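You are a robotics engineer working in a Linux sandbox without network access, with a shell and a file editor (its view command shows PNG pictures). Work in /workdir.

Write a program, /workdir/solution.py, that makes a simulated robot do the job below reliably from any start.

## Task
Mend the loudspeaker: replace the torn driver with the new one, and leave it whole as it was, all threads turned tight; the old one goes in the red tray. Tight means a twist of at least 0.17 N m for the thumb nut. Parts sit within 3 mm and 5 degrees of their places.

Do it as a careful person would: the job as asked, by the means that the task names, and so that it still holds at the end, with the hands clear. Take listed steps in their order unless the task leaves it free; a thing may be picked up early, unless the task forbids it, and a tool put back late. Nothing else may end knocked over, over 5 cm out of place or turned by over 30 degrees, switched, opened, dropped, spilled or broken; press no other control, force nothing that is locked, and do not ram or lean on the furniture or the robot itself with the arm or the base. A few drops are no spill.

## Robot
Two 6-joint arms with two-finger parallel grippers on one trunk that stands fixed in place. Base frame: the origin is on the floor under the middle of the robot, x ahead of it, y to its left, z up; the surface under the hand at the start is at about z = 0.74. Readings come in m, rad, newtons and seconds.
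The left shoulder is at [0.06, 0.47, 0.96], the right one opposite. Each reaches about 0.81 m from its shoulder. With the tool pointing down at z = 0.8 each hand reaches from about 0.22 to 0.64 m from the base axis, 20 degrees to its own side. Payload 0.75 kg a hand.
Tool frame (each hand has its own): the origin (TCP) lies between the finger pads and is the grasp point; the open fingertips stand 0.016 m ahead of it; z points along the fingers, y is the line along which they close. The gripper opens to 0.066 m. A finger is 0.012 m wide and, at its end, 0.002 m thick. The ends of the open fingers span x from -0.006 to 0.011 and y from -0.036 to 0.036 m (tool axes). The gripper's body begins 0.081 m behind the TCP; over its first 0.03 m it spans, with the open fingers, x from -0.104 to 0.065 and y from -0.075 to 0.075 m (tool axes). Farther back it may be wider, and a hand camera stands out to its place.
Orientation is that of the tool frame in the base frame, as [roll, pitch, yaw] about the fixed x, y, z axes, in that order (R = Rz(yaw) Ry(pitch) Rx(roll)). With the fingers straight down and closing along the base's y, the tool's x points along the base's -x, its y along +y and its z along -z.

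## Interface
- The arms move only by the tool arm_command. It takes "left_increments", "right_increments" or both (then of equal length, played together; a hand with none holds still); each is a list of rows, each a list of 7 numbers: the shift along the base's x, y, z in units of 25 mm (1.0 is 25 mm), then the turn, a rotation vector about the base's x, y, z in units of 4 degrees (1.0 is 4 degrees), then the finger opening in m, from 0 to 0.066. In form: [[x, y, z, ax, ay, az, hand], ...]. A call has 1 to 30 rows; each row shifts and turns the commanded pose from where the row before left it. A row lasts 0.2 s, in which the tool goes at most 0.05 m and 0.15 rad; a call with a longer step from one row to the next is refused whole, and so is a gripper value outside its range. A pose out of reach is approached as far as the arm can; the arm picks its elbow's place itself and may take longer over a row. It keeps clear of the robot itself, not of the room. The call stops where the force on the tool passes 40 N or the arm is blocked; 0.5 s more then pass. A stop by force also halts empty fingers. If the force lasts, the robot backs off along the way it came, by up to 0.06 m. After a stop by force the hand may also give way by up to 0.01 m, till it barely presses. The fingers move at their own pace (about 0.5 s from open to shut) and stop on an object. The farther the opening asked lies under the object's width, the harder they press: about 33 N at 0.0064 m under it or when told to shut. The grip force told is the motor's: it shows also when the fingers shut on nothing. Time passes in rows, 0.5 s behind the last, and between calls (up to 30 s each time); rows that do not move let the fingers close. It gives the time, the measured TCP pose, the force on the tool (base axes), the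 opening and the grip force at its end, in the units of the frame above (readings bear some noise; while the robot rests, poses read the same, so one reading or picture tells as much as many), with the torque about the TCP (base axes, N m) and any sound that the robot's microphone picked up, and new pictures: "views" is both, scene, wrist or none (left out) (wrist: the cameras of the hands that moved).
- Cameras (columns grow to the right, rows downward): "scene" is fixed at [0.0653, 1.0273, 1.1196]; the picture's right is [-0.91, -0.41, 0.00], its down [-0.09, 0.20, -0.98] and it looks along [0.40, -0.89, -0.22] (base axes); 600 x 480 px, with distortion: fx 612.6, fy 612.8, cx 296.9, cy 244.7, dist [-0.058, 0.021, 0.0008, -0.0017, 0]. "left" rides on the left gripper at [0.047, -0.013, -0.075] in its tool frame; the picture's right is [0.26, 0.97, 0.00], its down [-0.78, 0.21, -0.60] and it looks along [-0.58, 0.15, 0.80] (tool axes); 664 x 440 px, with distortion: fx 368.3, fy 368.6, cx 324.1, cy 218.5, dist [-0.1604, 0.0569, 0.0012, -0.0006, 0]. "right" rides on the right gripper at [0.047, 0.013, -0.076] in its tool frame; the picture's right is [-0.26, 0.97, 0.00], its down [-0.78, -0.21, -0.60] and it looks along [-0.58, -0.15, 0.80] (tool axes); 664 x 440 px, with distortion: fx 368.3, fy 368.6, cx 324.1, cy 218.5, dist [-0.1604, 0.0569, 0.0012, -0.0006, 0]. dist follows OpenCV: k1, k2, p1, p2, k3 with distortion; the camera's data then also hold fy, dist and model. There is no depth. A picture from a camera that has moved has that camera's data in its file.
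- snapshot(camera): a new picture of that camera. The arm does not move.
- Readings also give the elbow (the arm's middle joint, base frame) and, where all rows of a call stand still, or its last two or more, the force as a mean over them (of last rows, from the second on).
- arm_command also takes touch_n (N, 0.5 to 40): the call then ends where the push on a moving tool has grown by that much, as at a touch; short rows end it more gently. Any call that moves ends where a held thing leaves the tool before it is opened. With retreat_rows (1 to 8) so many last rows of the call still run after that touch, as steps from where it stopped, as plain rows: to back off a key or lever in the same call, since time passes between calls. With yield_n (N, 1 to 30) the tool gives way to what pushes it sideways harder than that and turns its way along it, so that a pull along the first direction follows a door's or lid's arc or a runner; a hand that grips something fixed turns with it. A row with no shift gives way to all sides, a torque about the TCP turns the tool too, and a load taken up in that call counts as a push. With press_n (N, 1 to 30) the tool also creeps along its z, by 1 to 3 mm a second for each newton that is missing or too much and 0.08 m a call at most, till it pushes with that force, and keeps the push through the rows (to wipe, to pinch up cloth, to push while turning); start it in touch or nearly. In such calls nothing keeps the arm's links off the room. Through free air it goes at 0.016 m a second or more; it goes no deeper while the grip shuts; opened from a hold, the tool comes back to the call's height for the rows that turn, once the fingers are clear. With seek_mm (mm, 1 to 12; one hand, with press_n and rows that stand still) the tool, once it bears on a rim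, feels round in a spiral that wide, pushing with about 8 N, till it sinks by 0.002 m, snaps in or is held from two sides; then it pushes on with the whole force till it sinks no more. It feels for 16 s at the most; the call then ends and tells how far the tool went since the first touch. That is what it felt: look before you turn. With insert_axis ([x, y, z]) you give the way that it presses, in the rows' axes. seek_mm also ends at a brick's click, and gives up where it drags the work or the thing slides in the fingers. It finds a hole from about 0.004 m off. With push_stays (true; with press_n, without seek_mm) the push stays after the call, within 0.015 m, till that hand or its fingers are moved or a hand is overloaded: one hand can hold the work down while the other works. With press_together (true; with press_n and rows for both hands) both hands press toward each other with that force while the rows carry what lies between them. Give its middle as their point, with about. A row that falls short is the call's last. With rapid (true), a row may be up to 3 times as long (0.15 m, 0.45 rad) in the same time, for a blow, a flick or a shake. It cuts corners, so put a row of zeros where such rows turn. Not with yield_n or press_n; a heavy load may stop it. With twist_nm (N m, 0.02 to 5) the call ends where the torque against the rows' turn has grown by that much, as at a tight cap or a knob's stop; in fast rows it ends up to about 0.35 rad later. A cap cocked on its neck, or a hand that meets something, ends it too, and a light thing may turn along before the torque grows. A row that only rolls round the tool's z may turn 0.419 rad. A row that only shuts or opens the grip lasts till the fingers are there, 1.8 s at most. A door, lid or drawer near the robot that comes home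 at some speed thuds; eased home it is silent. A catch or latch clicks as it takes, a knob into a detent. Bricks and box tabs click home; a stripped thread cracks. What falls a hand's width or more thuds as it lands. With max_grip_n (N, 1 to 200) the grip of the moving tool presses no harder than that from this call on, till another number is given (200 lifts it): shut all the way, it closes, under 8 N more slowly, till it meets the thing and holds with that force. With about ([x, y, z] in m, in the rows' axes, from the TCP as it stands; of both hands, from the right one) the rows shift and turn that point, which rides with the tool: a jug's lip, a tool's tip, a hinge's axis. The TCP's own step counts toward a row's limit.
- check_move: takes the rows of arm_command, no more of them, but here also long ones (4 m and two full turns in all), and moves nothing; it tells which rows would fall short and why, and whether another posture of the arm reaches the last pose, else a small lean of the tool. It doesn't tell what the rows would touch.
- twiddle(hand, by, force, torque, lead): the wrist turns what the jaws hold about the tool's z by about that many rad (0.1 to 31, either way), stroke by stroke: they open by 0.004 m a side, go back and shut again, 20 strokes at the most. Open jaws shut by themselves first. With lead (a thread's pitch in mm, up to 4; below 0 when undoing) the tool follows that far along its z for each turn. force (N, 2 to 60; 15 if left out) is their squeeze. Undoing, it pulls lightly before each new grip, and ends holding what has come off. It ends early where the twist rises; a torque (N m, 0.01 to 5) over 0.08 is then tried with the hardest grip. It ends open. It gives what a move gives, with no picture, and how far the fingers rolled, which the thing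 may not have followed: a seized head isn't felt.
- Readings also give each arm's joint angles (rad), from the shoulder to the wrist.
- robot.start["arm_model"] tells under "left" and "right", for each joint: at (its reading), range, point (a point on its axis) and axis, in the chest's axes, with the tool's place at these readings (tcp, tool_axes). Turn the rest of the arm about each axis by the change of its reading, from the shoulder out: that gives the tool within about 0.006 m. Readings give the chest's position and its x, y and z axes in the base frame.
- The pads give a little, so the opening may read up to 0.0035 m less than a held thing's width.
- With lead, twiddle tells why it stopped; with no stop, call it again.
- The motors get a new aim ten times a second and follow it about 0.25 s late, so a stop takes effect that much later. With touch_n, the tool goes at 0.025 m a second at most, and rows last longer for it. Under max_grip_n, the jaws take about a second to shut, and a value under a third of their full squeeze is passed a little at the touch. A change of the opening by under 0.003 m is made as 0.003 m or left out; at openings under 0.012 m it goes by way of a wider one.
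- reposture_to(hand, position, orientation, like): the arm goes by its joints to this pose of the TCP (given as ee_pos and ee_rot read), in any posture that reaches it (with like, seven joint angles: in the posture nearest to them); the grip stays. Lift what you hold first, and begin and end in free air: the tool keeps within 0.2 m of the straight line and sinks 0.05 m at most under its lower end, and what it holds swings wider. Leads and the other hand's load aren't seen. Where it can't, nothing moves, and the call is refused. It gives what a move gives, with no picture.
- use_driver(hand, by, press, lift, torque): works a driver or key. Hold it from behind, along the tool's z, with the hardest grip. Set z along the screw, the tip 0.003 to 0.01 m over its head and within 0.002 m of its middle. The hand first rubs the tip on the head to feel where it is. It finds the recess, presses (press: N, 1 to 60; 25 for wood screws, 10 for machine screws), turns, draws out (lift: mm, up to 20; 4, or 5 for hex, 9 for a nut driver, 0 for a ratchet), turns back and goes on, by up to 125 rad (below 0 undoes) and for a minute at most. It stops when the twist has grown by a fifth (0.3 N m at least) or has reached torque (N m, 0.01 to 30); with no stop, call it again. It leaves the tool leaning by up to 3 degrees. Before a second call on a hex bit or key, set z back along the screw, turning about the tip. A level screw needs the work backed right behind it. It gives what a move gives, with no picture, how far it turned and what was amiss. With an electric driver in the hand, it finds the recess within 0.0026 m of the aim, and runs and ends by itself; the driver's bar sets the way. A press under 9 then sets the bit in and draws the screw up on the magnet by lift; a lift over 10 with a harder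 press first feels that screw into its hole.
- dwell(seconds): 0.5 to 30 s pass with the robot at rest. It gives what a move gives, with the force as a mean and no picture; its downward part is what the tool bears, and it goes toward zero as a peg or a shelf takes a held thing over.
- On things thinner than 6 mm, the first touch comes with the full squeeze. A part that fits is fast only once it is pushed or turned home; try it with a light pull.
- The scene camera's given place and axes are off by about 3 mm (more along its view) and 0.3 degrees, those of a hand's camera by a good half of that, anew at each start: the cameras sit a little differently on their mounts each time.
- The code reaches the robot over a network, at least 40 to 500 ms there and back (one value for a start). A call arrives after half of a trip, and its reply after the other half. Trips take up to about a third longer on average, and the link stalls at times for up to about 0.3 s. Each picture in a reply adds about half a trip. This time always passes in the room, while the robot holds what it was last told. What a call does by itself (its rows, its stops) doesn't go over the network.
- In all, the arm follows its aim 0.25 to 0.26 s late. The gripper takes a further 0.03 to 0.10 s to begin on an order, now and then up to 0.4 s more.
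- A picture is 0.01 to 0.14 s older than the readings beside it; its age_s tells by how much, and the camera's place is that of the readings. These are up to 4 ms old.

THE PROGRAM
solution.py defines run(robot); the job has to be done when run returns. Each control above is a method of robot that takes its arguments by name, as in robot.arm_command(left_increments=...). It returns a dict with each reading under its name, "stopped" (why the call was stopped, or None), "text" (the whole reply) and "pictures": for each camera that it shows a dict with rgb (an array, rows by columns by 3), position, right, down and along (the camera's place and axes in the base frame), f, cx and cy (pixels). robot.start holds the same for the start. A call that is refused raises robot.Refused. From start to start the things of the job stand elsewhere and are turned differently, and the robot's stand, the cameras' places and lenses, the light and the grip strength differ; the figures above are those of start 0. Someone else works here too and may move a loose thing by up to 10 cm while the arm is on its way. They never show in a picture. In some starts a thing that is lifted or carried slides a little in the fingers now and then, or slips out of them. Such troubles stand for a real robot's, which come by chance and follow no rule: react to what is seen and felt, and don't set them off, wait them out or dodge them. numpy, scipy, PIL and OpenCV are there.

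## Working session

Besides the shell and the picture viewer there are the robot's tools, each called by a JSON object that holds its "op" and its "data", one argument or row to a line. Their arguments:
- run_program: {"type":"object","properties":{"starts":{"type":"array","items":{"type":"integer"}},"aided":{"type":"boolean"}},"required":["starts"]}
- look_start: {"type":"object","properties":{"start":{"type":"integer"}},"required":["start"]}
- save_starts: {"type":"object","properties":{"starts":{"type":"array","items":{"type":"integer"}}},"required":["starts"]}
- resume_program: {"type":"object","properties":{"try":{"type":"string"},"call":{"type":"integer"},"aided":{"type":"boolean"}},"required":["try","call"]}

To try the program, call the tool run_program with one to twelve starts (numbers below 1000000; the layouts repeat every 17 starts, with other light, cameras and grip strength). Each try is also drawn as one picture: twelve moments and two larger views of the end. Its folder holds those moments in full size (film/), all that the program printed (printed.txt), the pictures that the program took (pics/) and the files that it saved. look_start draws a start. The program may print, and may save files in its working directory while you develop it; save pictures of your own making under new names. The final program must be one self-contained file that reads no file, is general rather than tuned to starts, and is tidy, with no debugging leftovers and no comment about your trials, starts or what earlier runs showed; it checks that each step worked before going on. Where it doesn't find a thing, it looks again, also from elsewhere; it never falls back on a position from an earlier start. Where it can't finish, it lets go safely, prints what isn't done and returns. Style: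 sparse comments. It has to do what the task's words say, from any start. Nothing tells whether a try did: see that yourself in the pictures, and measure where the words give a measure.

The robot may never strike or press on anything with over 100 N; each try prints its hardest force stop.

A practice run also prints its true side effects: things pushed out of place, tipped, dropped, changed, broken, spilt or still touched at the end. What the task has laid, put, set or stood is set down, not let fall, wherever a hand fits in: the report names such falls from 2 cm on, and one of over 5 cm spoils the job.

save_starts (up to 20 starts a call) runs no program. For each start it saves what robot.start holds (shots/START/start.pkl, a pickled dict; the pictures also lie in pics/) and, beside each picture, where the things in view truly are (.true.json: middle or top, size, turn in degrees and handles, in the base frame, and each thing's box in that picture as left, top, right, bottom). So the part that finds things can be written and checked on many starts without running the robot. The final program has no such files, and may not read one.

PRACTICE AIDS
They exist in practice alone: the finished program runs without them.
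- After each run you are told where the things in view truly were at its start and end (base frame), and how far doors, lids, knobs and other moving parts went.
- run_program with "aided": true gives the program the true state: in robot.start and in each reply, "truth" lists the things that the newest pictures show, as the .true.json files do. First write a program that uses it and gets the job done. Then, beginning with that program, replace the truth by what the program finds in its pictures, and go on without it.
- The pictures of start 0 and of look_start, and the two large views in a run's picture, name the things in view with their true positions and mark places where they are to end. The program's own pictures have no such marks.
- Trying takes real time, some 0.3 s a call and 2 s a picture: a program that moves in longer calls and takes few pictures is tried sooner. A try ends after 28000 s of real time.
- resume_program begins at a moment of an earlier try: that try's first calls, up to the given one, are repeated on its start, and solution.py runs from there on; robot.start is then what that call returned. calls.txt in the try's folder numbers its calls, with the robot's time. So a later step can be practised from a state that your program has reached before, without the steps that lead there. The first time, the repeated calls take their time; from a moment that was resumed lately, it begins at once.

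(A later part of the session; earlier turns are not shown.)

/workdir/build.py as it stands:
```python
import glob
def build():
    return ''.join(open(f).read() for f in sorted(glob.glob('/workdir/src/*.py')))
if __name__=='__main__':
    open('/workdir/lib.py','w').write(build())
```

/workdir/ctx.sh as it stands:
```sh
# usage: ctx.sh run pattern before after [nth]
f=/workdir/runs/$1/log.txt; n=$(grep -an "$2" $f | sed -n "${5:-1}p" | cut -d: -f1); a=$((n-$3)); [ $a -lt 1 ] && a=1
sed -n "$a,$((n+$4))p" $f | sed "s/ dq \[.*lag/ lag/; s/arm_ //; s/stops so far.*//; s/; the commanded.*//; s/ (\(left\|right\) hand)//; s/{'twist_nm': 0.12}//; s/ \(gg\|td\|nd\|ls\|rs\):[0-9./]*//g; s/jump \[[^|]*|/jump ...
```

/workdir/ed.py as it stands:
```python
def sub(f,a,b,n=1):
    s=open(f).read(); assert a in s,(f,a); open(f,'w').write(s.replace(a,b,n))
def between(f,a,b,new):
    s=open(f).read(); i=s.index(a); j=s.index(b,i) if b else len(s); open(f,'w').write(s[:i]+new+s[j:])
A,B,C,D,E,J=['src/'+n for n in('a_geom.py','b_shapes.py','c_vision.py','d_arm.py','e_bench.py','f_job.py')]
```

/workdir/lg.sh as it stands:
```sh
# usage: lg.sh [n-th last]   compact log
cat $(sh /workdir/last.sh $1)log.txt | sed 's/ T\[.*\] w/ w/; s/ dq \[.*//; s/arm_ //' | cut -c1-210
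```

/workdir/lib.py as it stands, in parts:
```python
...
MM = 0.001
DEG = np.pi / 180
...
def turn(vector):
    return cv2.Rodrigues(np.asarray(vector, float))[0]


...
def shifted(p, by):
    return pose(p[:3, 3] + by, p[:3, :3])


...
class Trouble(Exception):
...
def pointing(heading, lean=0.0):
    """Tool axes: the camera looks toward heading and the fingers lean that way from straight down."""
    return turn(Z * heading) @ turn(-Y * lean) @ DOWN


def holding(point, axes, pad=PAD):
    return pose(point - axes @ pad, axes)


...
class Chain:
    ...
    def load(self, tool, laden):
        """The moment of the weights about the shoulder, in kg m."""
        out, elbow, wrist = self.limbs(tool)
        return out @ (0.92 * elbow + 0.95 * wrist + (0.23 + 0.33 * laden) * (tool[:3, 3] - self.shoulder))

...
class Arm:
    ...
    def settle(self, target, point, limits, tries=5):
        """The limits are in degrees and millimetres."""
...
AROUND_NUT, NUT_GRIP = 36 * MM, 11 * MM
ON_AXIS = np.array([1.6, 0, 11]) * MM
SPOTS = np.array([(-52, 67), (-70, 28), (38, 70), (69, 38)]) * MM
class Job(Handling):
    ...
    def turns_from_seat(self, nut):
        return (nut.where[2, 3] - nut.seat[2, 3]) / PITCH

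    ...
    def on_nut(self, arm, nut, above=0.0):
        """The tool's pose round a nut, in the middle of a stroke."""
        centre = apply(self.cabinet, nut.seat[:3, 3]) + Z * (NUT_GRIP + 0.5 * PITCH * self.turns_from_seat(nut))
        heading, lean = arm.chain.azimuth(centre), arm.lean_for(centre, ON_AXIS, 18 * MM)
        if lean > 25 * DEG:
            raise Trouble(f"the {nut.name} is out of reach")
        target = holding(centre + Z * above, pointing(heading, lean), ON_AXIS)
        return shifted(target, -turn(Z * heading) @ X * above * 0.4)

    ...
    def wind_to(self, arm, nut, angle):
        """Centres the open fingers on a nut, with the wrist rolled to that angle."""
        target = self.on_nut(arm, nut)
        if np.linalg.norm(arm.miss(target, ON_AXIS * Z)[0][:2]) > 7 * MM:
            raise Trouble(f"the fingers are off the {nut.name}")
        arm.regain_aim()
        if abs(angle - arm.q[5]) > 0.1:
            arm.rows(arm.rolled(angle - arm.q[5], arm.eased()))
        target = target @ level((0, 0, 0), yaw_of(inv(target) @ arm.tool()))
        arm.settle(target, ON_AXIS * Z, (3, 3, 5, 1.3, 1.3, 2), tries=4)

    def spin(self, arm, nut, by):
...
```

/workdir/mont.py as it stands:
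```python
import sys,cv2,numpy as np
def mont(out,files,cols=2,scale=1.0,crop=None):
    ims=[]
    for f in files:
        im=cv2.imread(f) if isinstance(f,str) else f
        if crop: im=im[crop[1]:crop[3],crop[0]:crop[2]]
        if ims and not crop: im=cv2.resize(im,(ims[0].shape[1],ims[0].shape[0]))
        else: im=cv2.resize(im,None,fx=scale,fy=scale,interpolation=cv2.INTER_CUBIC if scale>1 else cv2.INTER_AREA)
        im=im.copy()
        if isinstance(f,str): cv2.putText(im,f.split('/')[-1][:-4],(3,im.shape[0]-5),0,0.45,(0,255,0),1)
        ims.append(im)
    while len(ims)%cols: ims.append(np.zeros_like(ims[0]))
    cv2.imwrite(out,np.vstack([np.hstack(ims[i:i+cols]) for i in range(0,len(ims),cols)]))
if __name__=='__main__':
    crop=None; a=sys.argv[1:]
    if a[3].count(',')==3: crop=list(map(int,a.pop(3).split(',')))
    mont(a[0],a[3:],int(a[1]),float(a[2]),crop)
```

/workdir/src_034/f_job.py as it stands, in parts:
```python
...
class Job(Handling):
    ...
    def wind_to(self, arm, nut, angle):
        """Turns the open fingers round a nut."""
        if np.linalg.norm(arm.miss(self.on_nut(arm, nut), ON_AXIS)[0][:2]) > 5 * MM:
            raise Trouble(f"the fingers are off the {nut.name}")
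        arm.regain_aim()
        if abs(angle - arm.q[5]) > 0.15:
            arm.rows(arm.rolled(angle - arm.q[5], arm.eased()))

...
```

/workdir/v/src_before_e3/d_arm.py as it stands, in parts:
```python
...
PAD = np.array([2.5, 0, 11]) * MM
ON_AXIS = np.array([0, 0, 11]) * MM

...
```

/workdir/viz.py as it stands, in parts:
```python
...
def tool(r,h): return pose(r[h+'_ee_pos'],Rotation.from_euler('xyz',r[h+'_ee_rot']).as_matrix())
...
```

{"op": "run_program", "data": {
  "starts": [3,8,15,0],
  "aided": true
}}

```text
start 3: the program ran to its end; ended at 866 s after 342 calls; force stops 0; side effects: none; picture: runs/037_start3/film.png
truly, at the start (base frame, m): new driver middle [0.486, -0.301, 0.774], turned 96.0 degrees; spacer sleeve middle [0.46, 0.017, 0.865], turned -90.0 degrees; spacer sleeve middle [0.46, -0.117, 0.865], turned -90.0 degrees; speaker guard middle [0.46, -0.05, 0.885], turned -90.0 degrees; thumb nut middle [0.46, 0.017, 0.888], turned -90.0 degrees; thumb nut middle [0.46, -0.117, 0.888], turned -90.0 degrees; torn driver middle [0.46, -0.05, 0.836], turned -90.0 degrees; red tray top [0.399, 0.231, 0.745], turned -94.0 degrees; loudspeaker cabinet middle [0.46, -0.05, 0.816], turned -90.0 degrees; red tray middle [0.399, 0.231, 0.754], turned -94.0 degrees
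truly, at the end (base frame, m): new driver middle [0.486, -0.301, 0.774], turned 96.0 degrees; spacer sleeve middle [0.474, 0.023, 0.865], turned -91.0 degrees; spacer sleeve middle [0.471, -0.111, 0.865], turned -91.0 degrees; speaker guard middle [0.472, -0.044, 0.885], turned -91.0 degrees; thumb nut middle [0.474, 0.023, 0.888], turned 63.0 degrees; thumb nut middle [0.471, -0.111, 0.888], turned 120.0 degrees; torn driver middle [0.472, -0.044, 0.836], turned -91.0 degrees; red tray top [0.399, 0.231, 0.745], turned -94.0 degrees; red tray middle [0.399, 0.231, 0.754], turned -94.0 degrees
DONE

start 8: the program ran to its end; ended at 901 s after 359 calls; force stops 0; side effects: none; picture: runs/037_start8/film.png
truly, at the start (base frame, m): new driver middle [0.511, -0.33, 0.774], turned -94.0 degrees; spacer sleeve middle [0.51, -0.033, 0.865], turned -90.0 degrees; spacer sleeve middle [0.51, -0.167, 0.865], turned -90.0 degrees; speaker guard middle [0.51, -0.1, 0.885], turned -90.0 degrees; thumb nut middle [0.51, -0.033, 0.888], turned -90.0 degrees; thumb nut middle [0.51, -0.167, 0.888], turned -90.0 degrees; torn driver middle [0.51, -0.1, 0.836], turned -90.0 degrees; red tray top [0.471, 0.215, 0.745], turned -73.0 degrees; loudspeaker cabinet middle [0.51, -0.1, 0.816], turned -90.0 degrees; red tray middle [0.471, 0.215, 0.754], turned -73.0 degrees
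truly, at the end (base frame, m): new driver middle [0.511, -0.33, 0.774], turned -94.0 degrees; spacer sleeve middle [0.502, -0.027, 0.865], turned -79.0 degrees; speaker guard middle [0.515, -0.093, 0.885], turned -79.0 degrees; thumb nut middle [0.502, -0.027, 0.888], turned 171.0 degrees; thumb nut middle [0.528, -0.159, 0.888], turned -109.0 degrees; torn driver middle [0.515, -0.093, 0.836], turned -79.0 degrees; red tray top [0.471, 0.215, 0.745], turned -73.0 degrees; red tray middle [0.471, 0.215, 0.754], turned -73.0 degrees
DONE

start 15: the program ran to its end; ended at 339 s after 148 calls; force stops 0; side effects: none; picture: runs/037_start15/film.png
truly, at the start (base frame, m): new driver middle [0.425, -0.195, 0.774], turned -17.0 degrees; spacer sleeve middle [0.46, 0.117, 0.865], turned -90.0 degrees; spacer sleeve middle [0.46, -0.017, 0.865], turned -90.0 degrees; speaker guard middle [0.46, 0.05, 0.885], turned -90.0 degrees; thumb nut middle [0.46, 0.117, 0.888], turned -90.0 degrees; thumb nut middle [0.46, -0.017, 0.888], turned -90.0 degrees; torn driver middle [0.46, 0.05, 0.836], turned -90.0 degrees; red tray top [0.409, 0.359, 0.745], turned -76.0 degrees; loudspeaker cabinet middle [0.46, 0.05, 0.816], turned -90.0 degrees; red tray middle [0.409, 0.359, 0.754], turned -76.0 degrees; preamp valve middle [0.348, 0.245, 0.608], turned -102.0 degrees; preamp valve middle [0.348, 0.165, 0.608], turned -82.0 degrees; preamp valve middle [0.348, 0.325, 0.608], turned -81.0 degrees; fuse cap middle [0.348, -0.05, 0.587], turned -90.0 degrees; lamp jewel middle [0.348, -0.13, 0.585], turned -90.0 degrees; loudspeaker leaflet middle [0.675, 0.468, 0.873], turned -96.0 degrees
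truly, at the end (base frame, m): new driver middle [0.425, -0.195, 0.774], turned -17.0 degrees; spacer sleeve middle [0.481, 0.121, 0.865], turned -98.0 degrees; spacer sleeve middle [0.461, -0.012, 0.865], turned -98.0 degrees; speaker guard middle [0.471, 0.055, 0.885], turned -98.0 degrees; thumb nut middle [0.481, 0.121, 0.888], turned 2.0 degrees; thumb nut middle [0.461, -0.012, 0.889], turned 64.0 degrees; torn driver middle [0.471, 0.055, 0.836], turned -98.0 degrees; red tray top [0.409, 0.359, 0.745], turned -76.0 degrees; red tray middle [0.409, 0.359, 0.754], turned -76.0 degrees; preamp valve middle [0.348, 0.325, 0.608], turned -81.0 degrees; preamp valve middle [0.348, 0.245, 0.608], turned -102.0 degrees
TROUBLE the right arm fell short: stopped in row 24 (right hand): the held thing left the tool; the commanded pose is now the measured one

start 0: the program ran to its end; ended at 484 s after 240 calls; force stops 0; side effects: none; picture: runs/037_start0/film.png
truly, at the start (base frame, m): new driver middle [0.364, -0.266, 0.774], turned -99.0 degrees; spacer sleeve middle [0.41, 0.067, 0.865], turned -90.0 degrees; spacer sleeve middle [0.41, -0.067, 0.865], turned -90.0 degrees; speaker guard middle [0.41, 0.0, 0.885], turned -90.0 degrees; thumb nut middle [0.41, 0.067, 0.888], turned -90.0 degrees; thumb nut middle [0.41, -0.067, 0.888], turned -90.0 degrees; torn driver middle [0.41, 0.0, 0.836], turned -90.0 degrees; red tray top [0.393, 0.32, 0.745], turned -109.0 degrees; loudspeaker cabinet middle [0.41, 0.0, 0.816], turned -90.0 degrees; red tray middle [0.393, 0.32, 0.754], turned -109.0 degrees; loudspeaker leaflet middle [0.637, 0.403, 0.873], turned -90.0 degrees
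truly, at the end (base frame, m): new driver middle [0.364, -0.266, 0.774], turned -99.0 degrees; spacer sleeve middle [0.433, 0.062, 0.865], turned -87.0 degrees; spacer sleeve middle [0.44, -0.072, 0.865], turned -87.0 degrees; speaker guard middle [0.436, -0.005, 0.885], turned -87.0 degrees; thumb nut middle [0.433, 0.062, 0.888], turned 133.0 degrees; thumb nut middle [0.44, -0.072, 0.888], turned 84.0 degrees; torn driver middle [0.436, -0.005, 0.836], turned -87.0 degrees; red tray top [0.393, 0.32, 0.745], turned -109.0 degrees; red tray middle [0.393, 0.32, 0.754], turned -109.0 degrees; loudspeaker leaflet middle [0.637, 0.403, 0.873], turned -90.0 degrees
DONE
```

```bash
cd /workdir && for s in 0 15; do echo "## $s"; grep -a "=====\|spin \|PRINT" runs/037_start$s/log.txt | sed 's/  */ /g; s/ slack.*swing/ sw/' | cut -c1-110; done
```

```text
## 0
===== undo left nut
 spin -0.23 -> 0.26 miss [ 0.7 0.3 -2.3] lean 0.4 sw 1.04 cab [ 0.3 0.7 -0.5]
 spin 0.26 -> 0.99 miss [-0.2 1.9 -0.7] lean 0.1 sw 1.04 cab [ 0.7 0.9 -0.4]
 spin 0.99 -> 1.57 miss [-0.7 0.7 -1.2] lean 0.4 sw 1.04 cab [ 0.5 0.5 -0.5]
 spin 1.57 -> 1.96 miss [-0.5 1.9 -3.4] lean 0.3 sw 1.04 cab [ 0.8 1.1 -0.6]
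 spin 1.96 -> 2.62 miss [ 0.7 0.6 -0.7] lean 0.5 sw 1.04 cab [ 1.3 0.9 -1.2]
 spin 2.62 -> 3.22 miss [ 0.6 0.8 -0.4] lean 0.6 sw 1.04 cab [ 0.4 0.7 -0.2]
 spin 3.22 -> 3.79 miss [ 0.4 0.8 -0.3] lean 0.8 sw 1.04 cab [ 0.1 0. -0.1]
 spin 3.79 -> 4.42 miss [1.3 0.4 0.5] lean 0.7 sw 1.04 cab [-0. 0.2 -0.1]
 spin 4.42 -> 5.11 miss [ 0.3 0.9 -0.8] lean 1.0 sw 1.04 cab [ 1.1 0.8 -0.7]
 spin 5.11 -> 5.63 miss [ 0.6 0.6 -1.2] lean 0.9 sw 1.04 cab [ 0.2 0.3 -0.1]
 spin 5.63 -> 5.87 miss [ 0.9 -0.1 -1.8] lean 1.0 sw 1.04 cab [-0. 0.1 -0.1]
 spin 5.87 -> 5.87 miss [ 1.7 0.1 -2.3] lean 0.9 sw 1.04 cab [ 0.3 0.1 -0.1]
 spin 5.87 -> 6.01 miss [-0.9 2.3 -0.9] lean 1.6 sw 1.04 cab [ 0.4 1. -0.8]
===== do_up left nut
 spin 6.10 -> 5.50 miss [-1.5 1.3 -3.6] lean 0.3 sw 1.04 cab [ 0.2 0. -0.3]
 spin 5.50 -> 4.83 miss [ 0.1 0.7 -1.5] lean 0.2 sw 1.04 cab [ 0.8 -0. -0.6]
 spin 4.83 -> 4.38 miss [ 0.2 0.2 -2.2] lean 0.2 sw 1.04 cab [ 0.4 -0.2 -0.3]
 spin 4.38 -> 3.79 miss [ 0.1 0.3 -0.2] lean 0.2 sw 1.04 cab [ 0. 0.2 -0.1]
 spin 3.79 -> 3.20 miss [ 0.5 -0.1 -0.7] lean 0.3 sw 1.04 cab [ 0.7 -0.2 -0.2]
 spin 3.20 -> 2.59 miss [ 1. 0.4 -0.9] lean 0.4 sw 1.04 cab [ 0.2 -0.1 -0.2]
 spin 2.59 -> 2.13 miss [ 0.7 0.6 -2.9] lean 0.4 sw 1.04 cab [ 0.2 0.2 -0.1]
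 spin 2.13 -> 1.61 miss [0.3 1.5 1.4] lean 0.3 sw 1.04 cab [ 0.6 -0.2 -0.5]
 spin 1.61 -> 0.91 miss [ 0.1 0.9 -2.8] lean 0.8 sw 1.04 cab [ 0.7 -0.1 -0.4]
 spin 0.91 -> 0.64 miss [0.8 0.8 0. ] lean 0.4 sw 1.04 cab [0.1 0.2 0. ]
 spin 0.64 -> 0.45 miss [ 0.8 0.6 -1.8] lean 0.5 sw 1.04 cab [-0.1 -0.1 -0.1]
===== undo right nut
 spin -0.10 -> 0.52 miss [-0.7 -0.1 -1.8] lean 0.8 sw 1.04 cab [-0.2 -0.1 0.3]
 spin 0.52 -> 1.12 miss [-0.9 -1.3 -2.9] lean 0.9 sw 1.04 cab [ 0.7 -0.4 0.5]
 spin 1.12 -> 1.63 miss [-1.1 -1.8 -0.1] lean 0.9 sw 1.04 cab [ 0.4 -0.3 0.4]
 spin 1.63 -> 2.24 miss [ 0.1 -0.6 -1.2] lean 1.0 sw 1.04 cab [ 0. -0.1 0. ]
 spin 2.24 -> 2.74 miss [-0.5 -1.4 -3.2] lean 0.9 sw 1.04 cab [ 0.6 -0.1 0.3]
 spin 2.74 -> 3.35 miss [-0.8 -2. -0.2] lean 1.1 sw 1.04 cab [ 0.3 -0.2 0.4]
 spin 3.35 -> 3.96 miss [-1. -1.5 -2.9] lean 1.0 sw 1.04 cab [ 0.7 -0.2 0.3]
 spin 3.96 -> 4.54 miss [ 0.2 -0.1 1.3] lean 1.6 sw 1.04 cab [ 0. -0. 0.1]
 spin 4.54 -> 5.13 miss [-0.4 -0.8 1.3] lean 1.6 sw 1.04 cab [ 0.5 -0.2 0.4]
 spin 5.13 -> 5.65 miss [-0.1 -1.5 -0.8] lean 1.6 sw 1.04 cab [0.8 0.2 0.4]
 spin 5.65 -> 5.93 miss [-1.8 -1.9 -5.9] lean 1.5 sw 1.04 cab [ 0.1 -0.2 0.2]
 spin 5.93 -> 6.00 miss [-2.2 -1.2 -4.6] lean 1.3 sw 1.04 cab [0.3 0.1 0.1]
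 spin 6.00 -> 6.02 miss [-2. -0.5 -3.1] lean 1.6 sw 1.04 cab [-0.1 -0.1 0.4]
===== do_up right nut
 spin 6.39 -> 5.52 miss [0.2 0.3 1.2] lean 0.9 sw 1.04 cab [ 0.4 -0.2 0.3]
 spin 5.52 -> 4.91 miss [-0.7 -1.1 0.1] lean 0.6 sw 1.04 cab [ 1. -0.5 0.6]
 spin 4.91 -> 4.13 miss [-1.8 -2.9 -1.5] lean 0.4 sw 1.04 cab [ 1. -1. 0.4]
 spin 4.13 -> 3.56 miss [-0.8 -0.2 -0.4] lean 0.9 sw 1.04 cab [ 1.2 -1. 0.9]
 spin 3.56 -> 2.95 miss [-1. -2.4 -2.4] lean 0.7 sw 1.04 cab [ 1.1 -0.9 0.9]
 spin 2.95 -> 2.34 miss [-1.2 -1. -0.6] lean 1.0 sw 1.04 cab [ 0.8 -0.6 0.7]
 spin 2.34 -> 1.75 miss [-1.3 -1.3 -3.3] lean 0.9 sw 1.04 cab [ 1.1 -0.8 0.4]
 spin 1.75 -> 1.25 miss [-1.2 -2. -1.7] lean 0.7 sw 1.04 cab [ 1.6 -1.2 1.5]
 spin 1.25 -> 0.68 miss [-0.8 -2. -4.1] lean 0.8 sw 1.04 cab [ 1. -1. 0.9]
 spin 0.68 -> 0.50 miss [-1.9 -0.1 -4.2] lean 1.0 sw 1.04 cab [ 0.2 -0.4 0.2]
PRINT DONE
## 15
===== undo left nut
 spin -0.04 -> 0.35 miss [ 1.2 -0.6 -0.1] lean 0.8 sw 1.04 cab [ 0.4 -0.1 -0.1]
 spin 0.35 -> 0.95 miss [ 0.6 -0.1 2.1] lean 0.8 sw 1.04 cab [ 1. 0.5 -0.6]
 spin 0.95 -> 1.46 miss [-0.9 1.6 1.1] lean 0.3 sw 1.04 cab [ 0.7 1.2 -0.4]
 spin 1.46 -> 1.91 miss [-1.1 1.1 -1.5] lean 0.2 sw 1.04 cab [ 0.9 0.7 -0.8]
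 spin 1.91 -> 2.54 miss [ 0.7 0.5 -1.4] lean 0.5 sw 1.04 cab [ 0.6 0.5 -0.6]
 spin 2.54 -> 3.13 miss [ 0. 1.4 -3.2] lean 0.3 sw 1.04 cab [ 0.7 0.8 -0.4]
 spin 3.13 -> 3.74 miss [ 0.4 -0.5 -1.8] lean 0.3 sw 1.04 cab [-0.4 0.3 -0.3]
 spin 3.74 -> 4.14 miss [ 1.2 0.6 -3.6] lean 0.3 sw 1.04 cab [ 1.2 0.7 -0.5]
 spin 4.14 -> 4.89 miss [ 0.7 -0.1 -0.1] lean 0.3 sw 1.04 cab [ 0.5 0.3 -0.2]
 spin 4.89 -> 5.44 miss [ 1.2 -0.2 -0.4] lean 0.4 sw 1.04 cab [-0.2 -0.2 -0.3]
 spin 5.44 -> 6.02 miss [ 2.2 -0.3 0.3] lean 0.4 sw 1.04 cab [ 0.2 0.8 -0.1]
 spin 6.02 -> 6.05 miss [-0.1 -0.3 -2.6] lean 0.7 sw 1.04 cab [ 0.5 0.4 -0.3]
 spin 6.05 -> 5.88 miss [0.6 1.4 0.2] lean 0.5 sw 1.04 cab [ 1.6 0.3 -0.6]
===== do_up left nut
 spin 5.91 -> 5.56 miss [1.3 0.8 0.8] lean 1.2 sw 1.04 cab [ 0.2 0.2 -0.4]
 spin 5.56 -> 5.00 miss [ 1.4 0.2 -0.2] lean 1.1 sw 1.04 cab [ 0.2 -0.4 -0.6]
 spin 5.00 -> 4.45 miss [ 0.1 1.4 -1.9] lean 0.6 sw 1.04 cab [ 0.7 0.3 -0.4]
 spin 4.45 -> 3.90 miss [0.2 0.1 0.6] lean 0.8 sw 1.04 cab [-0. -0. -0.3]
 spin 3.90 -> 3.41 miss [ 0.6 0.5 -0.8] lean 0.7 sw 1.04 cab [ 0.5 -0.3 -0.2]
 spin 3.41 -> 2.89 miss [-0.3 0.9 -4.1] lean 0.5 sw 1.04 cab [ 0.4 0.1 -0.2]
 spin 2.89 -> 2.28 miss [ 0.2 1.2 -3.4] lean 0.6 sw 1.04 cab [ 0.8 -0.4 -0.4]
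 spin 2.28 -> 1.65 miss [ 0.2 0.5 -0.2] lean 1.0 sw 1.04 cab [ 0.3 0. -0.4]
 spin 1.65 -> 1.09 miss [ 0.7 0.5 -2. ] lean 1.1 sw 1.04 cab [ 0.4 -0.2 -0.3]
 spin 1.09 -> 0.72 miss [ 0.3 0.3 -2.8] lean 1.0 sw 1.04 cab [ 0.4 0. -0.2]
 spin 0.72 -> 0.45 miss [-0.2 1. -1.3] lean 1.0 sw 1.04 cab [ 0.2 0.2 -0. ]
===== undo right nut
 spin 0.09 -> 0.32 miss [0.4 0.2 1.6] lean 12.1 sw 0.39 cab [ 0.1 -0.2 0.1]
 spin 0.32 -> 0.57 miss [-0.6 1.2 -3.3] lean 12.5 sw 0.39 cab [-0.2 0. 0.2]
 spin 0.57 -> 0.88 miss [1.2 0.3 5. ] lean 11.8 sw 0.39 cab [-0. 0.1 -0.2]
 spin 0.88 -> 1.25 miss [0.4 0. 4.3] lean 12.3 sw 0.39 cab [ 0.1 -0.4 0.1]
PRINT TROUBLE the right arm fell short: stopped in row 24 (right hand): the held thing left the tool; the comm
```

```bash
cd /workdir && W=200 sh ctx.sh 037_start15 "TROUBLE" 28 0; for s in 3 8; do echo "## $s"; grep -a "=====\|spin \|PRINT" runs/037_start$s/log.txt | sed 's/  */ /g; s/ slack.*swing/ sw/; s/spin //; s/miss //; s/lean/L/' | cut -c1-110 | head -42 | paste -d'|' - -; done
```

```text
 look #130 r 2.8s cab 0.54/166 jump [ 0.17 -0.38 0.10] rn:0.64/162 turns 0.32
 spin 0.09 -> 0.32 miss [0.4 0.2 1.6] lean 12.1 slack 20 swing 0.39 cab [ 0.1 -0.2 0.1]
 #131 t298 r n28 d[-1. -1.1 -0.7] r0 -> [463.7 -15.1 902.9] F[-1.6 -1.4 -1.2] T[0.02, -0.05, -0.01] w36.4 g0
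 look #132 r 2.2s cab 0.56/161 jump [ -0.23 -0.01 -0.12] rn:0.65/161 turns 0.57
 spin 0.32 -> 0.57 miss [-0.6 1.2 -3.3] lean 12.5 slack 19 swing 0.39 cab [-0.2 0. 0.2]
 #133 t300 r n1 d[ -1.6 0.1 -12.1] r1 -> [462.8 -14.9 898.9] F[0.4 0.7 0.5] T[-0.1, 0.04, -0.01] w36.4 g0
 corr [ 0.1 -0.5 0. -0.6 1.2 -3.3] > [-0.2 -0.8 0.4 -0.1 0.3 0.7] cmd [-0. 20. -0. 7. 0. -0.] got [ 0. 5. 3. 4. -3. 7.] lag [ 1. -7. -1. 5. -4. 2.]
 #134 t308 r n28 d[ 2.1 0.2 13.1] r1 -> [461.6 -15.7 894.7] F[-0.2 0. -2.2] T[0.11, -0.04, 0.0] w36.2 g0
 look #135 r 2.5s cab 0.53/166 jump [ -0.06 0.12 -0.10] rn:0.65/167 turns 0.88
 spin 0.57 -> 0.88 miss [1.2 0.3 5. ] lean 11.8 slack 20 swing 0.39 cab [-0. 0.1 -0.2]
 #136 t310 r n1 d[ 2.2 2.5 15.6] r2 -> [462.9 -14. 902.8] F[ 1.4 2.6 -1.6] T[-0.06, 0.06, -0.02] w36.2 g0
 corr [-0.1 -1.2 -0. 1.2 0.3 5. ] > [-0.1 -0.2 0.2 -1. 0.1 -3.3] cmd [ 0. -24. 0. -0. -13. 0.] got [ 0. -10. -6. -0. -1. 4.] lag [ -1. -39. -15. -0. -5. 2.]
 #137 t311 r n1 d[ -0.9 -1.1 -22.8] r2 -> [463.9 -13.2 904.1] F[-0.3 -0.9 0.3] T[0.02, -0.02, 0.01] w36.2 g0
 corr [-0.1 -0.2 0.2 -1. 0.1 -3.3] > [-0.1 0.3 -0.2 -2.4 0.4 -4.7] cmd [-0. 37. 0. -0. -0. -8.] got [-1. -2. 0. 2. -6. -9.] lag [ 0. -1. -15. -2. 1. 2.]
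 #138 t312 r n1 d[-1.6 -1.9 -4.7] r1 -> [463. -14.3 898.9] F[0.8 1.1 1.3] T[0.02, -0.03, -0.01] w36.2 g0
 corr [-0.1 0.3 -0.2 -2.4 0.4 -4.7] > [-0.1 -0.5 -0.3 -0.8 0.4 0.6] cmd [ 0. 7. 0. -0. 11. 0.] got [-0. 8. 0. -0. 5. -0.] lag [ 0. -2. -16. -2. 7. 2.]
 #139 t321 r n28 d[ 0.6 1. 11.9] r1 -> [462.1 -15.5 895.6] F[ 0.3 -0.3 0. ] T[0.08, -0.04, 0.0] w36.0 g0
 look #140 r 2.1s cab 0.54/167 jump [ 0.13 -0.46 0.15] rn:0.65/167 turns 1.25
 spin 0.88 -> 1.25 miss [0.4 0. 4.3] lean 12.3 slack 21 swing 0.39 cab [ 0.1 -0.4 0.1]
 #141 t323 r n1 d[ 0.6 0.7 16.6] r2 -> [463.1 -14.2 904.2] F[ 3.3 3.1 -1.2] T[-0.06, 0.01, -0.03] w36.0 g0
 corr [-0.2 -0.7 -0.1 0.4 0. 4.3] > [-0.2 -0.2 0.1 -1.2 -0.1 -4.4] cmd [ 0. -27. 0. -0. -0. 0.] got [ 1. -3. -22. -1. 16. 4.] lag [ -0. -45. -4. 0. -6. 2.]
 #142 t324 r n1 d[ -2.8 -3.2 -27.6] r3 -> [461. -16.7 899.2] F[1. 0.4 0.5] T[-0.05, -0.03, 0.0] w36.0 g0
 corr [-0.2 -0.2 0.1 -1.2 -0.1 -4.4] > [-0.2 -0.9 -0.3 2.1 -0. 0.7] cmd [-0. 44. 0. -0. 13. -8.] got [-0. -4. 23. 1. -6. -8.] lag [ 0. 3. -27. -1. 13. 2.]
 #143 t325 r n1 d[3.3 3.8 1.1] r2 -> [462.3 -15. 897.5] F[-3.7 -4.8 -0.4] T[-0.06, 0.04, 0.02] w36.0 g0
 corr [-0.2 -0.9 -0.3 2.1 -0. 0.7] > [-0.4 -0.5 0.1 -0.1 -0.1 2.3] cmd [ 0. -0. 0. -0. -26. 5.] got [ -0. 3. 0. 2. -12. 7.] lag [ 1. -0. -27. -2. -1. -1.]
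 #144 t326 r n1 d[ 1.1 1.3 27.3] r3 -> [464.6 -12.8 908.6] F[4.9 5. 1.2] T[-0.07, 0.04, 0.01] w36.0 g0
 corr [-0.4 -0.5 0.1 -0.1 -0.1 2.3] > [-0.1 0.9 -0.3 -3.5 0.2 -9. ] cmd [ 0. -44. 0. -0. -0. -7.] got [ 0. -12. -11. -3. -1. -7.] lag [ 0. -33. -16. 0. 0. -1.]
 #145 t334 r n28 d[-0.8 -1.3 -7.7] r1 -> [465.8 -13.8 910.6] F[1.6 1.6 0.2] T[0.01, -0.01, 0.0] w21.1 g0 stopped in row 24: the held thing left the tool
PRINT TROUBLE the right arm fell short: stopped in row 24: the held thing left the tool
## 3
===== undo left nut| 0.02 -> 0.34 [-1. -0.1 -1.1] L 12.2 sw 0.43 cab [ 0.3 0.2 -0.2]
 0.34 -> 0.54 [-1.7 -0.8 -4.5] L 12.4 sw 0.43 cab [ 0.2 0.6 -0.3]| 0.54 -> 0.88 [-0.1 -0.4 1.1] L 11.8 sw 0.43 cab [ 0.6 0.7 -0.3]
 0.88 -> 1.22 [-0.8 -0.6 -1. ] L 12.0 sw 0.43 cab [ 0.4 0.6 -0.4]| 1.22 -> 1.48 [-1.2 -0.5 -5. ] L 12.2 sw 0.43 cab [ 0.5 0.9 -0.7]
 1.48 -> 1.79 [ 0.4 -0.1 0.4] L 11.2 sw 0.43 cab [ 0.3 0.2 -0. ]| 1.79 -> 2.16 [-0.3 0. -0.6] L 11.4 sw 0.43 cab [-0.1 0.3 -0.3]
 2.16 -> 2.38 [-0.6 -0.6 -3.1] L 11.6 sw 0.43 cab [ 0.3 0.6 -0.3]| 2.38 -> 2.70 [ 0.6 -0.4 -0.3] L 11.1 sw 0.43 cab [ 0.1 0.3 -0.1]
 2.70 -> 3.00 [-0.3 -0. -4.3] L 11.4 sw 0.43 cab [ 0.3 0.5 -0.1]| 3.00 -> 3.24 [-0.3 0.6 -2.4] L 11.4 sw 0.43 cab [ 0.3 0.5 -0.3]
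 3.24 -> 3.55 [ 0.6 0.3 -3.8] L 11.1 sw 0.43 cab [-0.1 -0.5 0. ]| 3.55 -> 3.81 [ 0.8 -0.3 -0.7] L 10.8 sw 0.43 cab [-0.1 -0.2 -0.1]
 3.81 -> 4.11 [-0.3 0.1 -4.7] L 11.0 sw 0.43 cab [ 0.2 0.5 -0.2]| 4.11 -> 4.47 [-1.5 -0.6 -1.1] L 11.0 sw 0.43 cab [ 0.3 0.5 -0.3]
 4.47 -> 4.60 [-0.5 -0.4 -2.5] L 10.7 sw 0.43 cab [ 0.3 0.3 -0.2]| 4.60 -> 5.10 [-1.2 -0.2 1.1] L 10.4 sw 0.43 cab [-0.1 0.3 -0.3]
 5.10 -> 5.37 [-1.3 0.6 0.2] L 10.4 sw 0.43 cab [ 0.5 0.6 -0.4]| 5.37 -> 5.56 [-1.3 -0. -2.3] L 10.6 sw 0.43 cab [ 0.6 -0. -0.2]
 5.56 -> 5.80 [-1.1 0.2 -2.4] L 10.6 sw 0.43 cab [ 0.2 1. -0.4]| 5.80 -> 5.89 [-2.2 -1. -7.4] L 11.0 sw 0.43 cab [-0.5 -0.3 -0.2]
 5.89 -> 5.94 [-0.2 -0.6 -1.9] L 9.9 sw 0.43 cab [0.2 0.3 0. ]|===== do_up left nut
 5.97 -> 5.44 [ 2.2 -0.7 0.2] L 10.7 sw 0.43 cab [-0.1 -0. -0. ]| 5.44 -> 5.12 [ 0.6 -0.1 0.9] L 10.9 sw 0.43 cab [0.1 0.1 0. ]
 5.12 -> 4.82 [-0.8 0.6 -4. ] L 11.4 sw 0.43 cab [ 0.6 0.5 -0.2]| 4.82 -> 4.50 [-0.8 -0.1 -4. ] L 11.4 sw 0.43 cab [-0.6 -0.3 -0.1]
 4.50 -> 4.35 [-1.4 0.3 2.9] L 11.0 sw 0.43 cab [-0.1 0.4 -0. ]| 4.35 -> 4.06 [ 0.5 -0.7 0.4] L 10.5 sw 0.43 cab [ 0.3 0.1 -0. ]
 4.06 -> 3.85 [ 0.2 -0.5 -1. ] L 10.5 sw 0.43 cab [ 0.2 -0.1 0. ]| 3.85 -> 3.48 [-1. 0.6 -6.7] L 10.8 sw 0.43 cab [-0.3 0. -0. ]
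 3.48 -> 3.24 [-1.1 0.3 -1.2] L 10.1 sw 0.43 cab [ 0.4 0.3 -0.1]| 3.24 -> 2.85 [-2. -0.1 -3. ] L 10.2 sw 0.43 cab [-0.1 0.2 -0. ]
 2.85 -> 2.56 [-1.8 1. -4.7] L 10.2 sw 0.43 cab [ 0. 0.2 -0.2]| 2.56 -> 2.27 [-1. 0.3 -6.2] L 10.1 sw 0.43 cab [ 0.2 0.3 -0.1]
 2.27 -> 2.02 [-0.6 0.7 -0.9] L 9.8 sw 0.43 cab [-0. 0. -0.1]| 2.02 -> 1.70 [-1.5 1.2 -2.7] L 9.8 sw 0.43 cab [-0.4 0.7 -0.1]
 1.70 -> 1.25 [-0.4 0.8 -2.7] L 9.6 sw 0.43 cab [ 0.5 0.1 -0.3]| 1.25 -> 1.15 [-2. 0.1 -4.6] L 9.6 sw 0.43 cab [-0.2 -0. -0.1]
 1.15 -> 0.83 [-0.8 -0.3 -3.4] L 9.1 sw 0.43 cab [ 0.2 0. -0.1]| 0.83 -> 0.62 [-0.4 0.1 4.7] L 8.6 sw 0.43 cab [ 0. 0.1 -0.1]
## 8
===== undo left nut| -0.06 -> 0.13 [ 0.6 0.1 -3.8] L 16.0 sw 0.32 cab [-0.4 0.2 0.3]
 0.13 -> 0.40 [ 0.3 -0.1 -1.8] L 16.3 sw 0.32 cab [0.3 0.4 0.1]| 0.40 -> 0.68 [ 0.4 -0.4 -3. ] L 16.4 sw 0.32 cab [0.2 0.1 0.1]
 0.68 -> 0.93 [ 0.1 0.2 -3.7] L 16.6 sw 0.32 cab [-0.3 -0.1 0.1]| 0.93 -> 1.23 [ 1. 0.4 -2. ] L 16.2 sw 0.32 cab [-0.1 0.3 0.1]
 1.23 -> 1.44 [-0.7 0.7 -3.2] L 16.6 sw 0.32 cab [-0.8 0.4 0.6]| 1.44 -> 1.69 [1.5 0.2 0.3] L 16.0 sw 0.32 cab [0.1 0.1 0.1]
 1.69 -> 2.02 [1. 0.4 0.3] L 16.2 sw 0.32 cab [-0.2 0. 0. ]| 2.02 -> 2.26 [1.5 0.6 0. ] L 16.2 sw 0.32 cab [0. 0.1 0.1]
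 2.26 -> 2.47 [-0. -0.5 -0.2] L 16.8 sw 0.32 cab [0.1 0.3 0.2]| 2.47 -> 2.80 [ 0.1 -0.3 0.7] L 17.0 sw 0.32 cab [0.1 0.2 0. ]
 2.80 -> 3.02 [ 0.5 -0.2 0.3] L 17.0 sw 0.32 cab [0.3 0.1 0.2]| 3.02 -> 3.20 [ 1.8 -0.5 0.3] L 16.9 sw 0.32 cab [0.1 0.3 0.1]
 3.20 -> 3.50 [-0.1 0.2 -3.3] L 17.5 sw 0.32 cab [-0.2 0.2 0.1]| 3.50 -> 3.76 [ 1.8 -0. 1.3] L 16.7 sw 0.32 cab [0.1 0.1 0.2]
 3.76 -> 3.95 [-0.4 -0.2 -0.6] L 17.7 sw 0.32 cab [0.1 0.1 0.1]| 3.95 -> 4.14 [-0. -0.2 -1.2] L 17.6 sw 0.32 cab [0.3 0.1 0.2]
 4.14 -> 4.41 [ 0.3 -0.1 1.1] L 17.5 sw 0.32 cab [-0.5 0.2 0.1]| 4.41 -> 4.61 [1.8 0.3 1.9] L 17.3 sw 0.32 cab [ 0. 0.1 -0. ]
 4.61 -> 4.83 [1.1 0.4 1.9] L 17.5 sw 0.32 cab [-0.4 0.1 0.1]| 4.83 -> 5.04 [ 2.1 -0.5 1.2] L 17.5 sw 0.32 cab [0.6 0.1 0.2]
 5.04 -> 5.27 [ 0.7 0.4 -1. ] L 18.0 sw 0.32 cab [-0.4 -0. 0.1]| 5.27 -> 5.46 [ 0.9 -0.2 -1.3] L 18.0 sw 0.32 cab [ 0.1 -0.1 0. ]
 5.46 -> 5.61 [ 1.1 0.2 -1.2] L 18.1 sw 0.32 cab [ 0.1 0.3 -0. ]| 5.61 -> 5.87 [ 1.3 0.3 -1.2] L 18.0 sw 0.32 cab [-0.3 -0.2 0.3]
 5.87 -> 5.80 [ 2. -0. -1.7] L 18.0 sw 0.32 cab [ 0.1 0.4 -0. ]| 5.80 -> 6.03 [ 2.8 -0.4 1.1] L 17.9 sw 0.32 cab [-0.2 -0. 0.1]
 6.03 -> 5.84 [ 0.6 -0.7 -0.6] L 18.6 sw 0.32 cab [-0.1 0. 0.1]|===== do_up left nut
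 5.83 -> 5.81 [-0. -0.1 -2.2] L 16.2 sw 0.32 cab [-0.3 0.5 0.3]| 5.81 -> 5.78 [ 1.2 -0.1 -1.2] L 16.0 sw 0.32 cab [-0.1 0. -0.1]
 5.78 -> 5.59 [ 2. 0.5 -0.4] L 15.9 sw 0.32 cab [-0. 0.1 -0.1]| 5.59 -> 5.41 [ 1.9 -0.3 -1.8] L 15.9 sw 0.32 cab [-0.2 -0. 0.1]
 5.41 -> 5.19 [2. 0.3 0.3] L 16.1 sw 0.32 cab [1.1 0.6 0. ]| 5.19 -> 5.01 [ 0.5 -0.8 -4.1] L 16.7 sw 0.32 cab [-0.8 -0.3 -0.3]
 5.01 -> 4.83 [-0.2 -0.4 -0.5] L 17.0 sw 0.32 cab [ 0.5 0.6 -0.2]| 4.83 -> 4.69 [ 0.6 -0.3 0.7] L 16.8 sw 0.32 cab [ 0. -0. -0.]
 4.69 -> 4.46 [ 1.7 -0.4 0.8] L 16.7 sw 0.30 cab [ 0.4 0.3 -0.1]| 4.46 -> 4.13 [-0.2 -0.2 0.7] L 17.5 sw 0.30 cab [-0.3 -0. 0.1]
 4.13 -> 3.91 [ 0.4 -0. 0.7] L 17.3 sw 0.32 cab [-0.7 0.9 0.6]| 3.91 -> 3.69 [ 0. -0.1 0.2] L 17.4 sw 0.32 cab [-0.4 0.3 0.5]
```

```bash
cd /workdir && python3 - <<'E'
from ed import *
sub(J,"ON_AXIS = np.array([1.6, 0, 11]) * MM","ON_AXIS = np.array([0, 0, 11]) * MM")
sub(J,'''        target = holding(centre + Z * above, pointing(heading, lean), ON_AXIS)
        return shifted(target, -turn(Z * heading) @ X * above * 0.4)''','''        outward = np.interp(lean, [0, 12 * DEG], [0.5 * MM, 1.6 * MM]) - 0.4 * above
        return holding(centre + turn(Z * heading) @ [outward, 0, above], pointing(heading, lean), ON_AXIS)''')
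sub(J,"ON_AXIS * Z)[0][:2]","ON_AXIS)[0][:2]")
sub(J,'''        arm.settle(target, ON_AXIS * Z, (3, 3, 5, 1.3, 1.3, 2), tries=4)
''','''        limits = np.array([3, 3, 5, 1.4, 1.4, 2.6 + 0.4 * self.turns_from_seat(nut)])
        if not any(arm.settle(target, ON_AXIS, limits * leeway, tries=4) for leeway in (1, 1.4)):
            raise Trouble(f"the fingers would not settle round the {nut.name}")
''')
E
python3 build.py; for s in 0 3 8; do echo "## $s"; awk '/===== do_up/{f=1} /===== undo/{f=0} f' runs/037_start$s/log.txt | grep -a "n1 d\[.*g[1-9][0-9]\|look\|=====" | sed 's/.*T\[/T[/; s/look.*turns/turns/; s/  */ /g' | awk '/T\[/{split($3,a,"]"); printf "%s ",a[1]; t=1; next} t{print $0; t=0} /=====/{print}' ; done
```

```text
## 0
===== do_up left nut
0.04 0.0 0.06 0.03 0.03 0.05 0.06 0.07 0.04  turns -0.20
0.09 0.22 0.28 0.26  turns -0.12
===== do_up right nut
0.03 0.06 0.04 0.02 0.04 0.04 0.06 0.06 0.01  turns 0.03
0.0 0.01 0.02 0.02 0.03 0.14 0.23 0.25 0.24 0.29  turns -0.22
## 3
===== do_up left nut
0.02 0.01 0.03 0.06  turns 0.42
0.01 0.05 0.07 0.04  turns 0.35
0.01 0.0 0.02 0.05  turns 0.15
0.03 0.04 0.05 0.05  turns 0.00
0.1 0.16 0.22 0.3  turns -0.04
===== do_up right nut
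0.04 0.03 0.07 0.04 0.03 0.01 0.03 0.04 0.08  turns -0.08
0.04 0.13 0.15 0.17 0.2 0.28 0.3  turns -0.06
## 8
===== do_up left nut
0.04 0.06 0.01 0.03 0.04 0.04 0.03  turns 0.31
0.07 0.01 0.0 0.07 0.05 0.05  turns 0.18
0.1 0.1 0.1 0.16 0.1  turns 0.06
===== do_up right nut
0.0 -0.01 -0.01 0.03 0.01 0.04 0.03 0.01 0.02  turns 0.24
0.04 -0.01 0.01 0.05 0.13 0.16 0.15 0.19 0.27 0.22 0.31  turns -0.21
```

```bash
cd /workdir && cat > t30.py <<'E'
import sys,pickle
from viz import *
for run in sys.argv[1:]:
    f=open(f'runs/{run}/rec.pkl','rb'); n=-1; line=[]; print('##',run)
    while True:
        try: name,k,r=pickle.load(f)
        except EOFError: break
        n+=1
        h=next((x[:-11] for x in k if x.endswith('_increments')),None)
        if h:
            rows=np.array(k[h+'_increments'])
            if len(rows)<=2 and rows[-1,6]==0 and abs(r[h+'_gripper_width']-.025)<.004 and np.abs(rows[:,:3]).max()<1e-6:
                T=tool(r,h); t=np.array(r[h+'_ft_torque']); q=r[h+'_joint angles'][6]
                line.append('%.2f:%.2f/%.2f'%(q,-t@T[:3,2],t[2])); lean=np.arccos(-T[2,2])/DEG; hh=h; continue
        if len(line)>2: print(n,hh[0],'L%.0f'%lean,*line)
        line=[]
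E
python3 t30.py 037_start8 037_start3
```

```text
## 037_start8
208 r L21 -0.28:-0.02/0.03 -0.05:0.02/0.04 0.18:0.21/0.06 0.26:0.19/0.01 0.35:0.22/0.03 0.43:0.22/0.04 0.50:0.21/0.04 0.59:0.16/0.03
222 r L21 -0.31:-0.01/0.02 -0.07:0.06/0.07 0.16:0.14/0.01 0.29:0.17/0.00 0.40:0.24/0.07 0.46:0.19/0.05 0.54:0.23/0.05
235 r L22 -0.31:-0.00/0.02 -0.08:0.14/0.10 0.04:0.15/0.10 0.16:0.15/0.10 0.27:0.28/0.16 0.28:0.24/0.10
337 r L6 -1.03:-0.03/-0.04 -0.79:0.02/0.00 -0.54:-0.00/-0.01 -0.29:0.01/-0.01 -0.04:-0.00/0.03 0.21:0.03/0.01 0.46:0.05/0.04 0.70:0.06/0.03 0.96:0.04/0.01 1.21:0.03/0.02
355 r L6 -1.04:0.02/0.01 -0.79:0.05/0.04 -0.55:0.01/-0.01 -0.30:0.02/0.01 -0.05:0.05/0.05 0.19:0.14/0.13 0.32:0.16/0.16 0.44:0.14/0.15 0.56:0.19/0.19 0.65:0.27/0.27 0.66:0.23/0.22 0.73:0.33/0.31
## 037_start3
181 l L9 0.47:-0.03/0.01 0.23:0.01/0.02 -0.03:0.03/0.01 -0.27:0.06/0.03 -0.52:0.09/0.06
193 l L8 0.44:-0.00/0.02 0.20:0.03/0.01 -0.05:0.07/0.05 -0.27:0.08/0.07 -0.47:0.08/0.04
212 l L8 0.44:0.05/0.06 0.20:-0.01/0.01 -0.04:0.02/0.00 -0.29:0.05/0.02 -0.54:0.07/0.05
224 l L8 0.43:-0.01/0.01 0.19:0.04/0.03 -0.06:0.07/0.04 -0.28:0.08/0.05 -0.49:0.09/0.05
236 l L8 0.44:-0.06/-0.04 0.20:0.11/0.10 0.05:0.16/0.16 -0.06:0.21/0.22 -0.13:0.33/0.30
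326 r L3 -1.01:-0.01/-0.01 -0.77:0.04/0.04 -0.53:0.03/0.03 -0.27:0.08/0.07 -0.07:0.05/0.04 0.18:0.04/0.03 0.43:0.01/0.01 0.68:0.04/0.03 0.93:0.05/0.04 1.18:0.09/0.08
338 r L3 -1.03:-0.02/-0.02 -0.80:0.05/0.04 -0.56:0.13/0.13 -0.42:0.15/0.15 -0.30:0.17/0.17 -0.19:0.20/0.20 -0.12:0.29/0.28 -0.10:0.30/0.30
```

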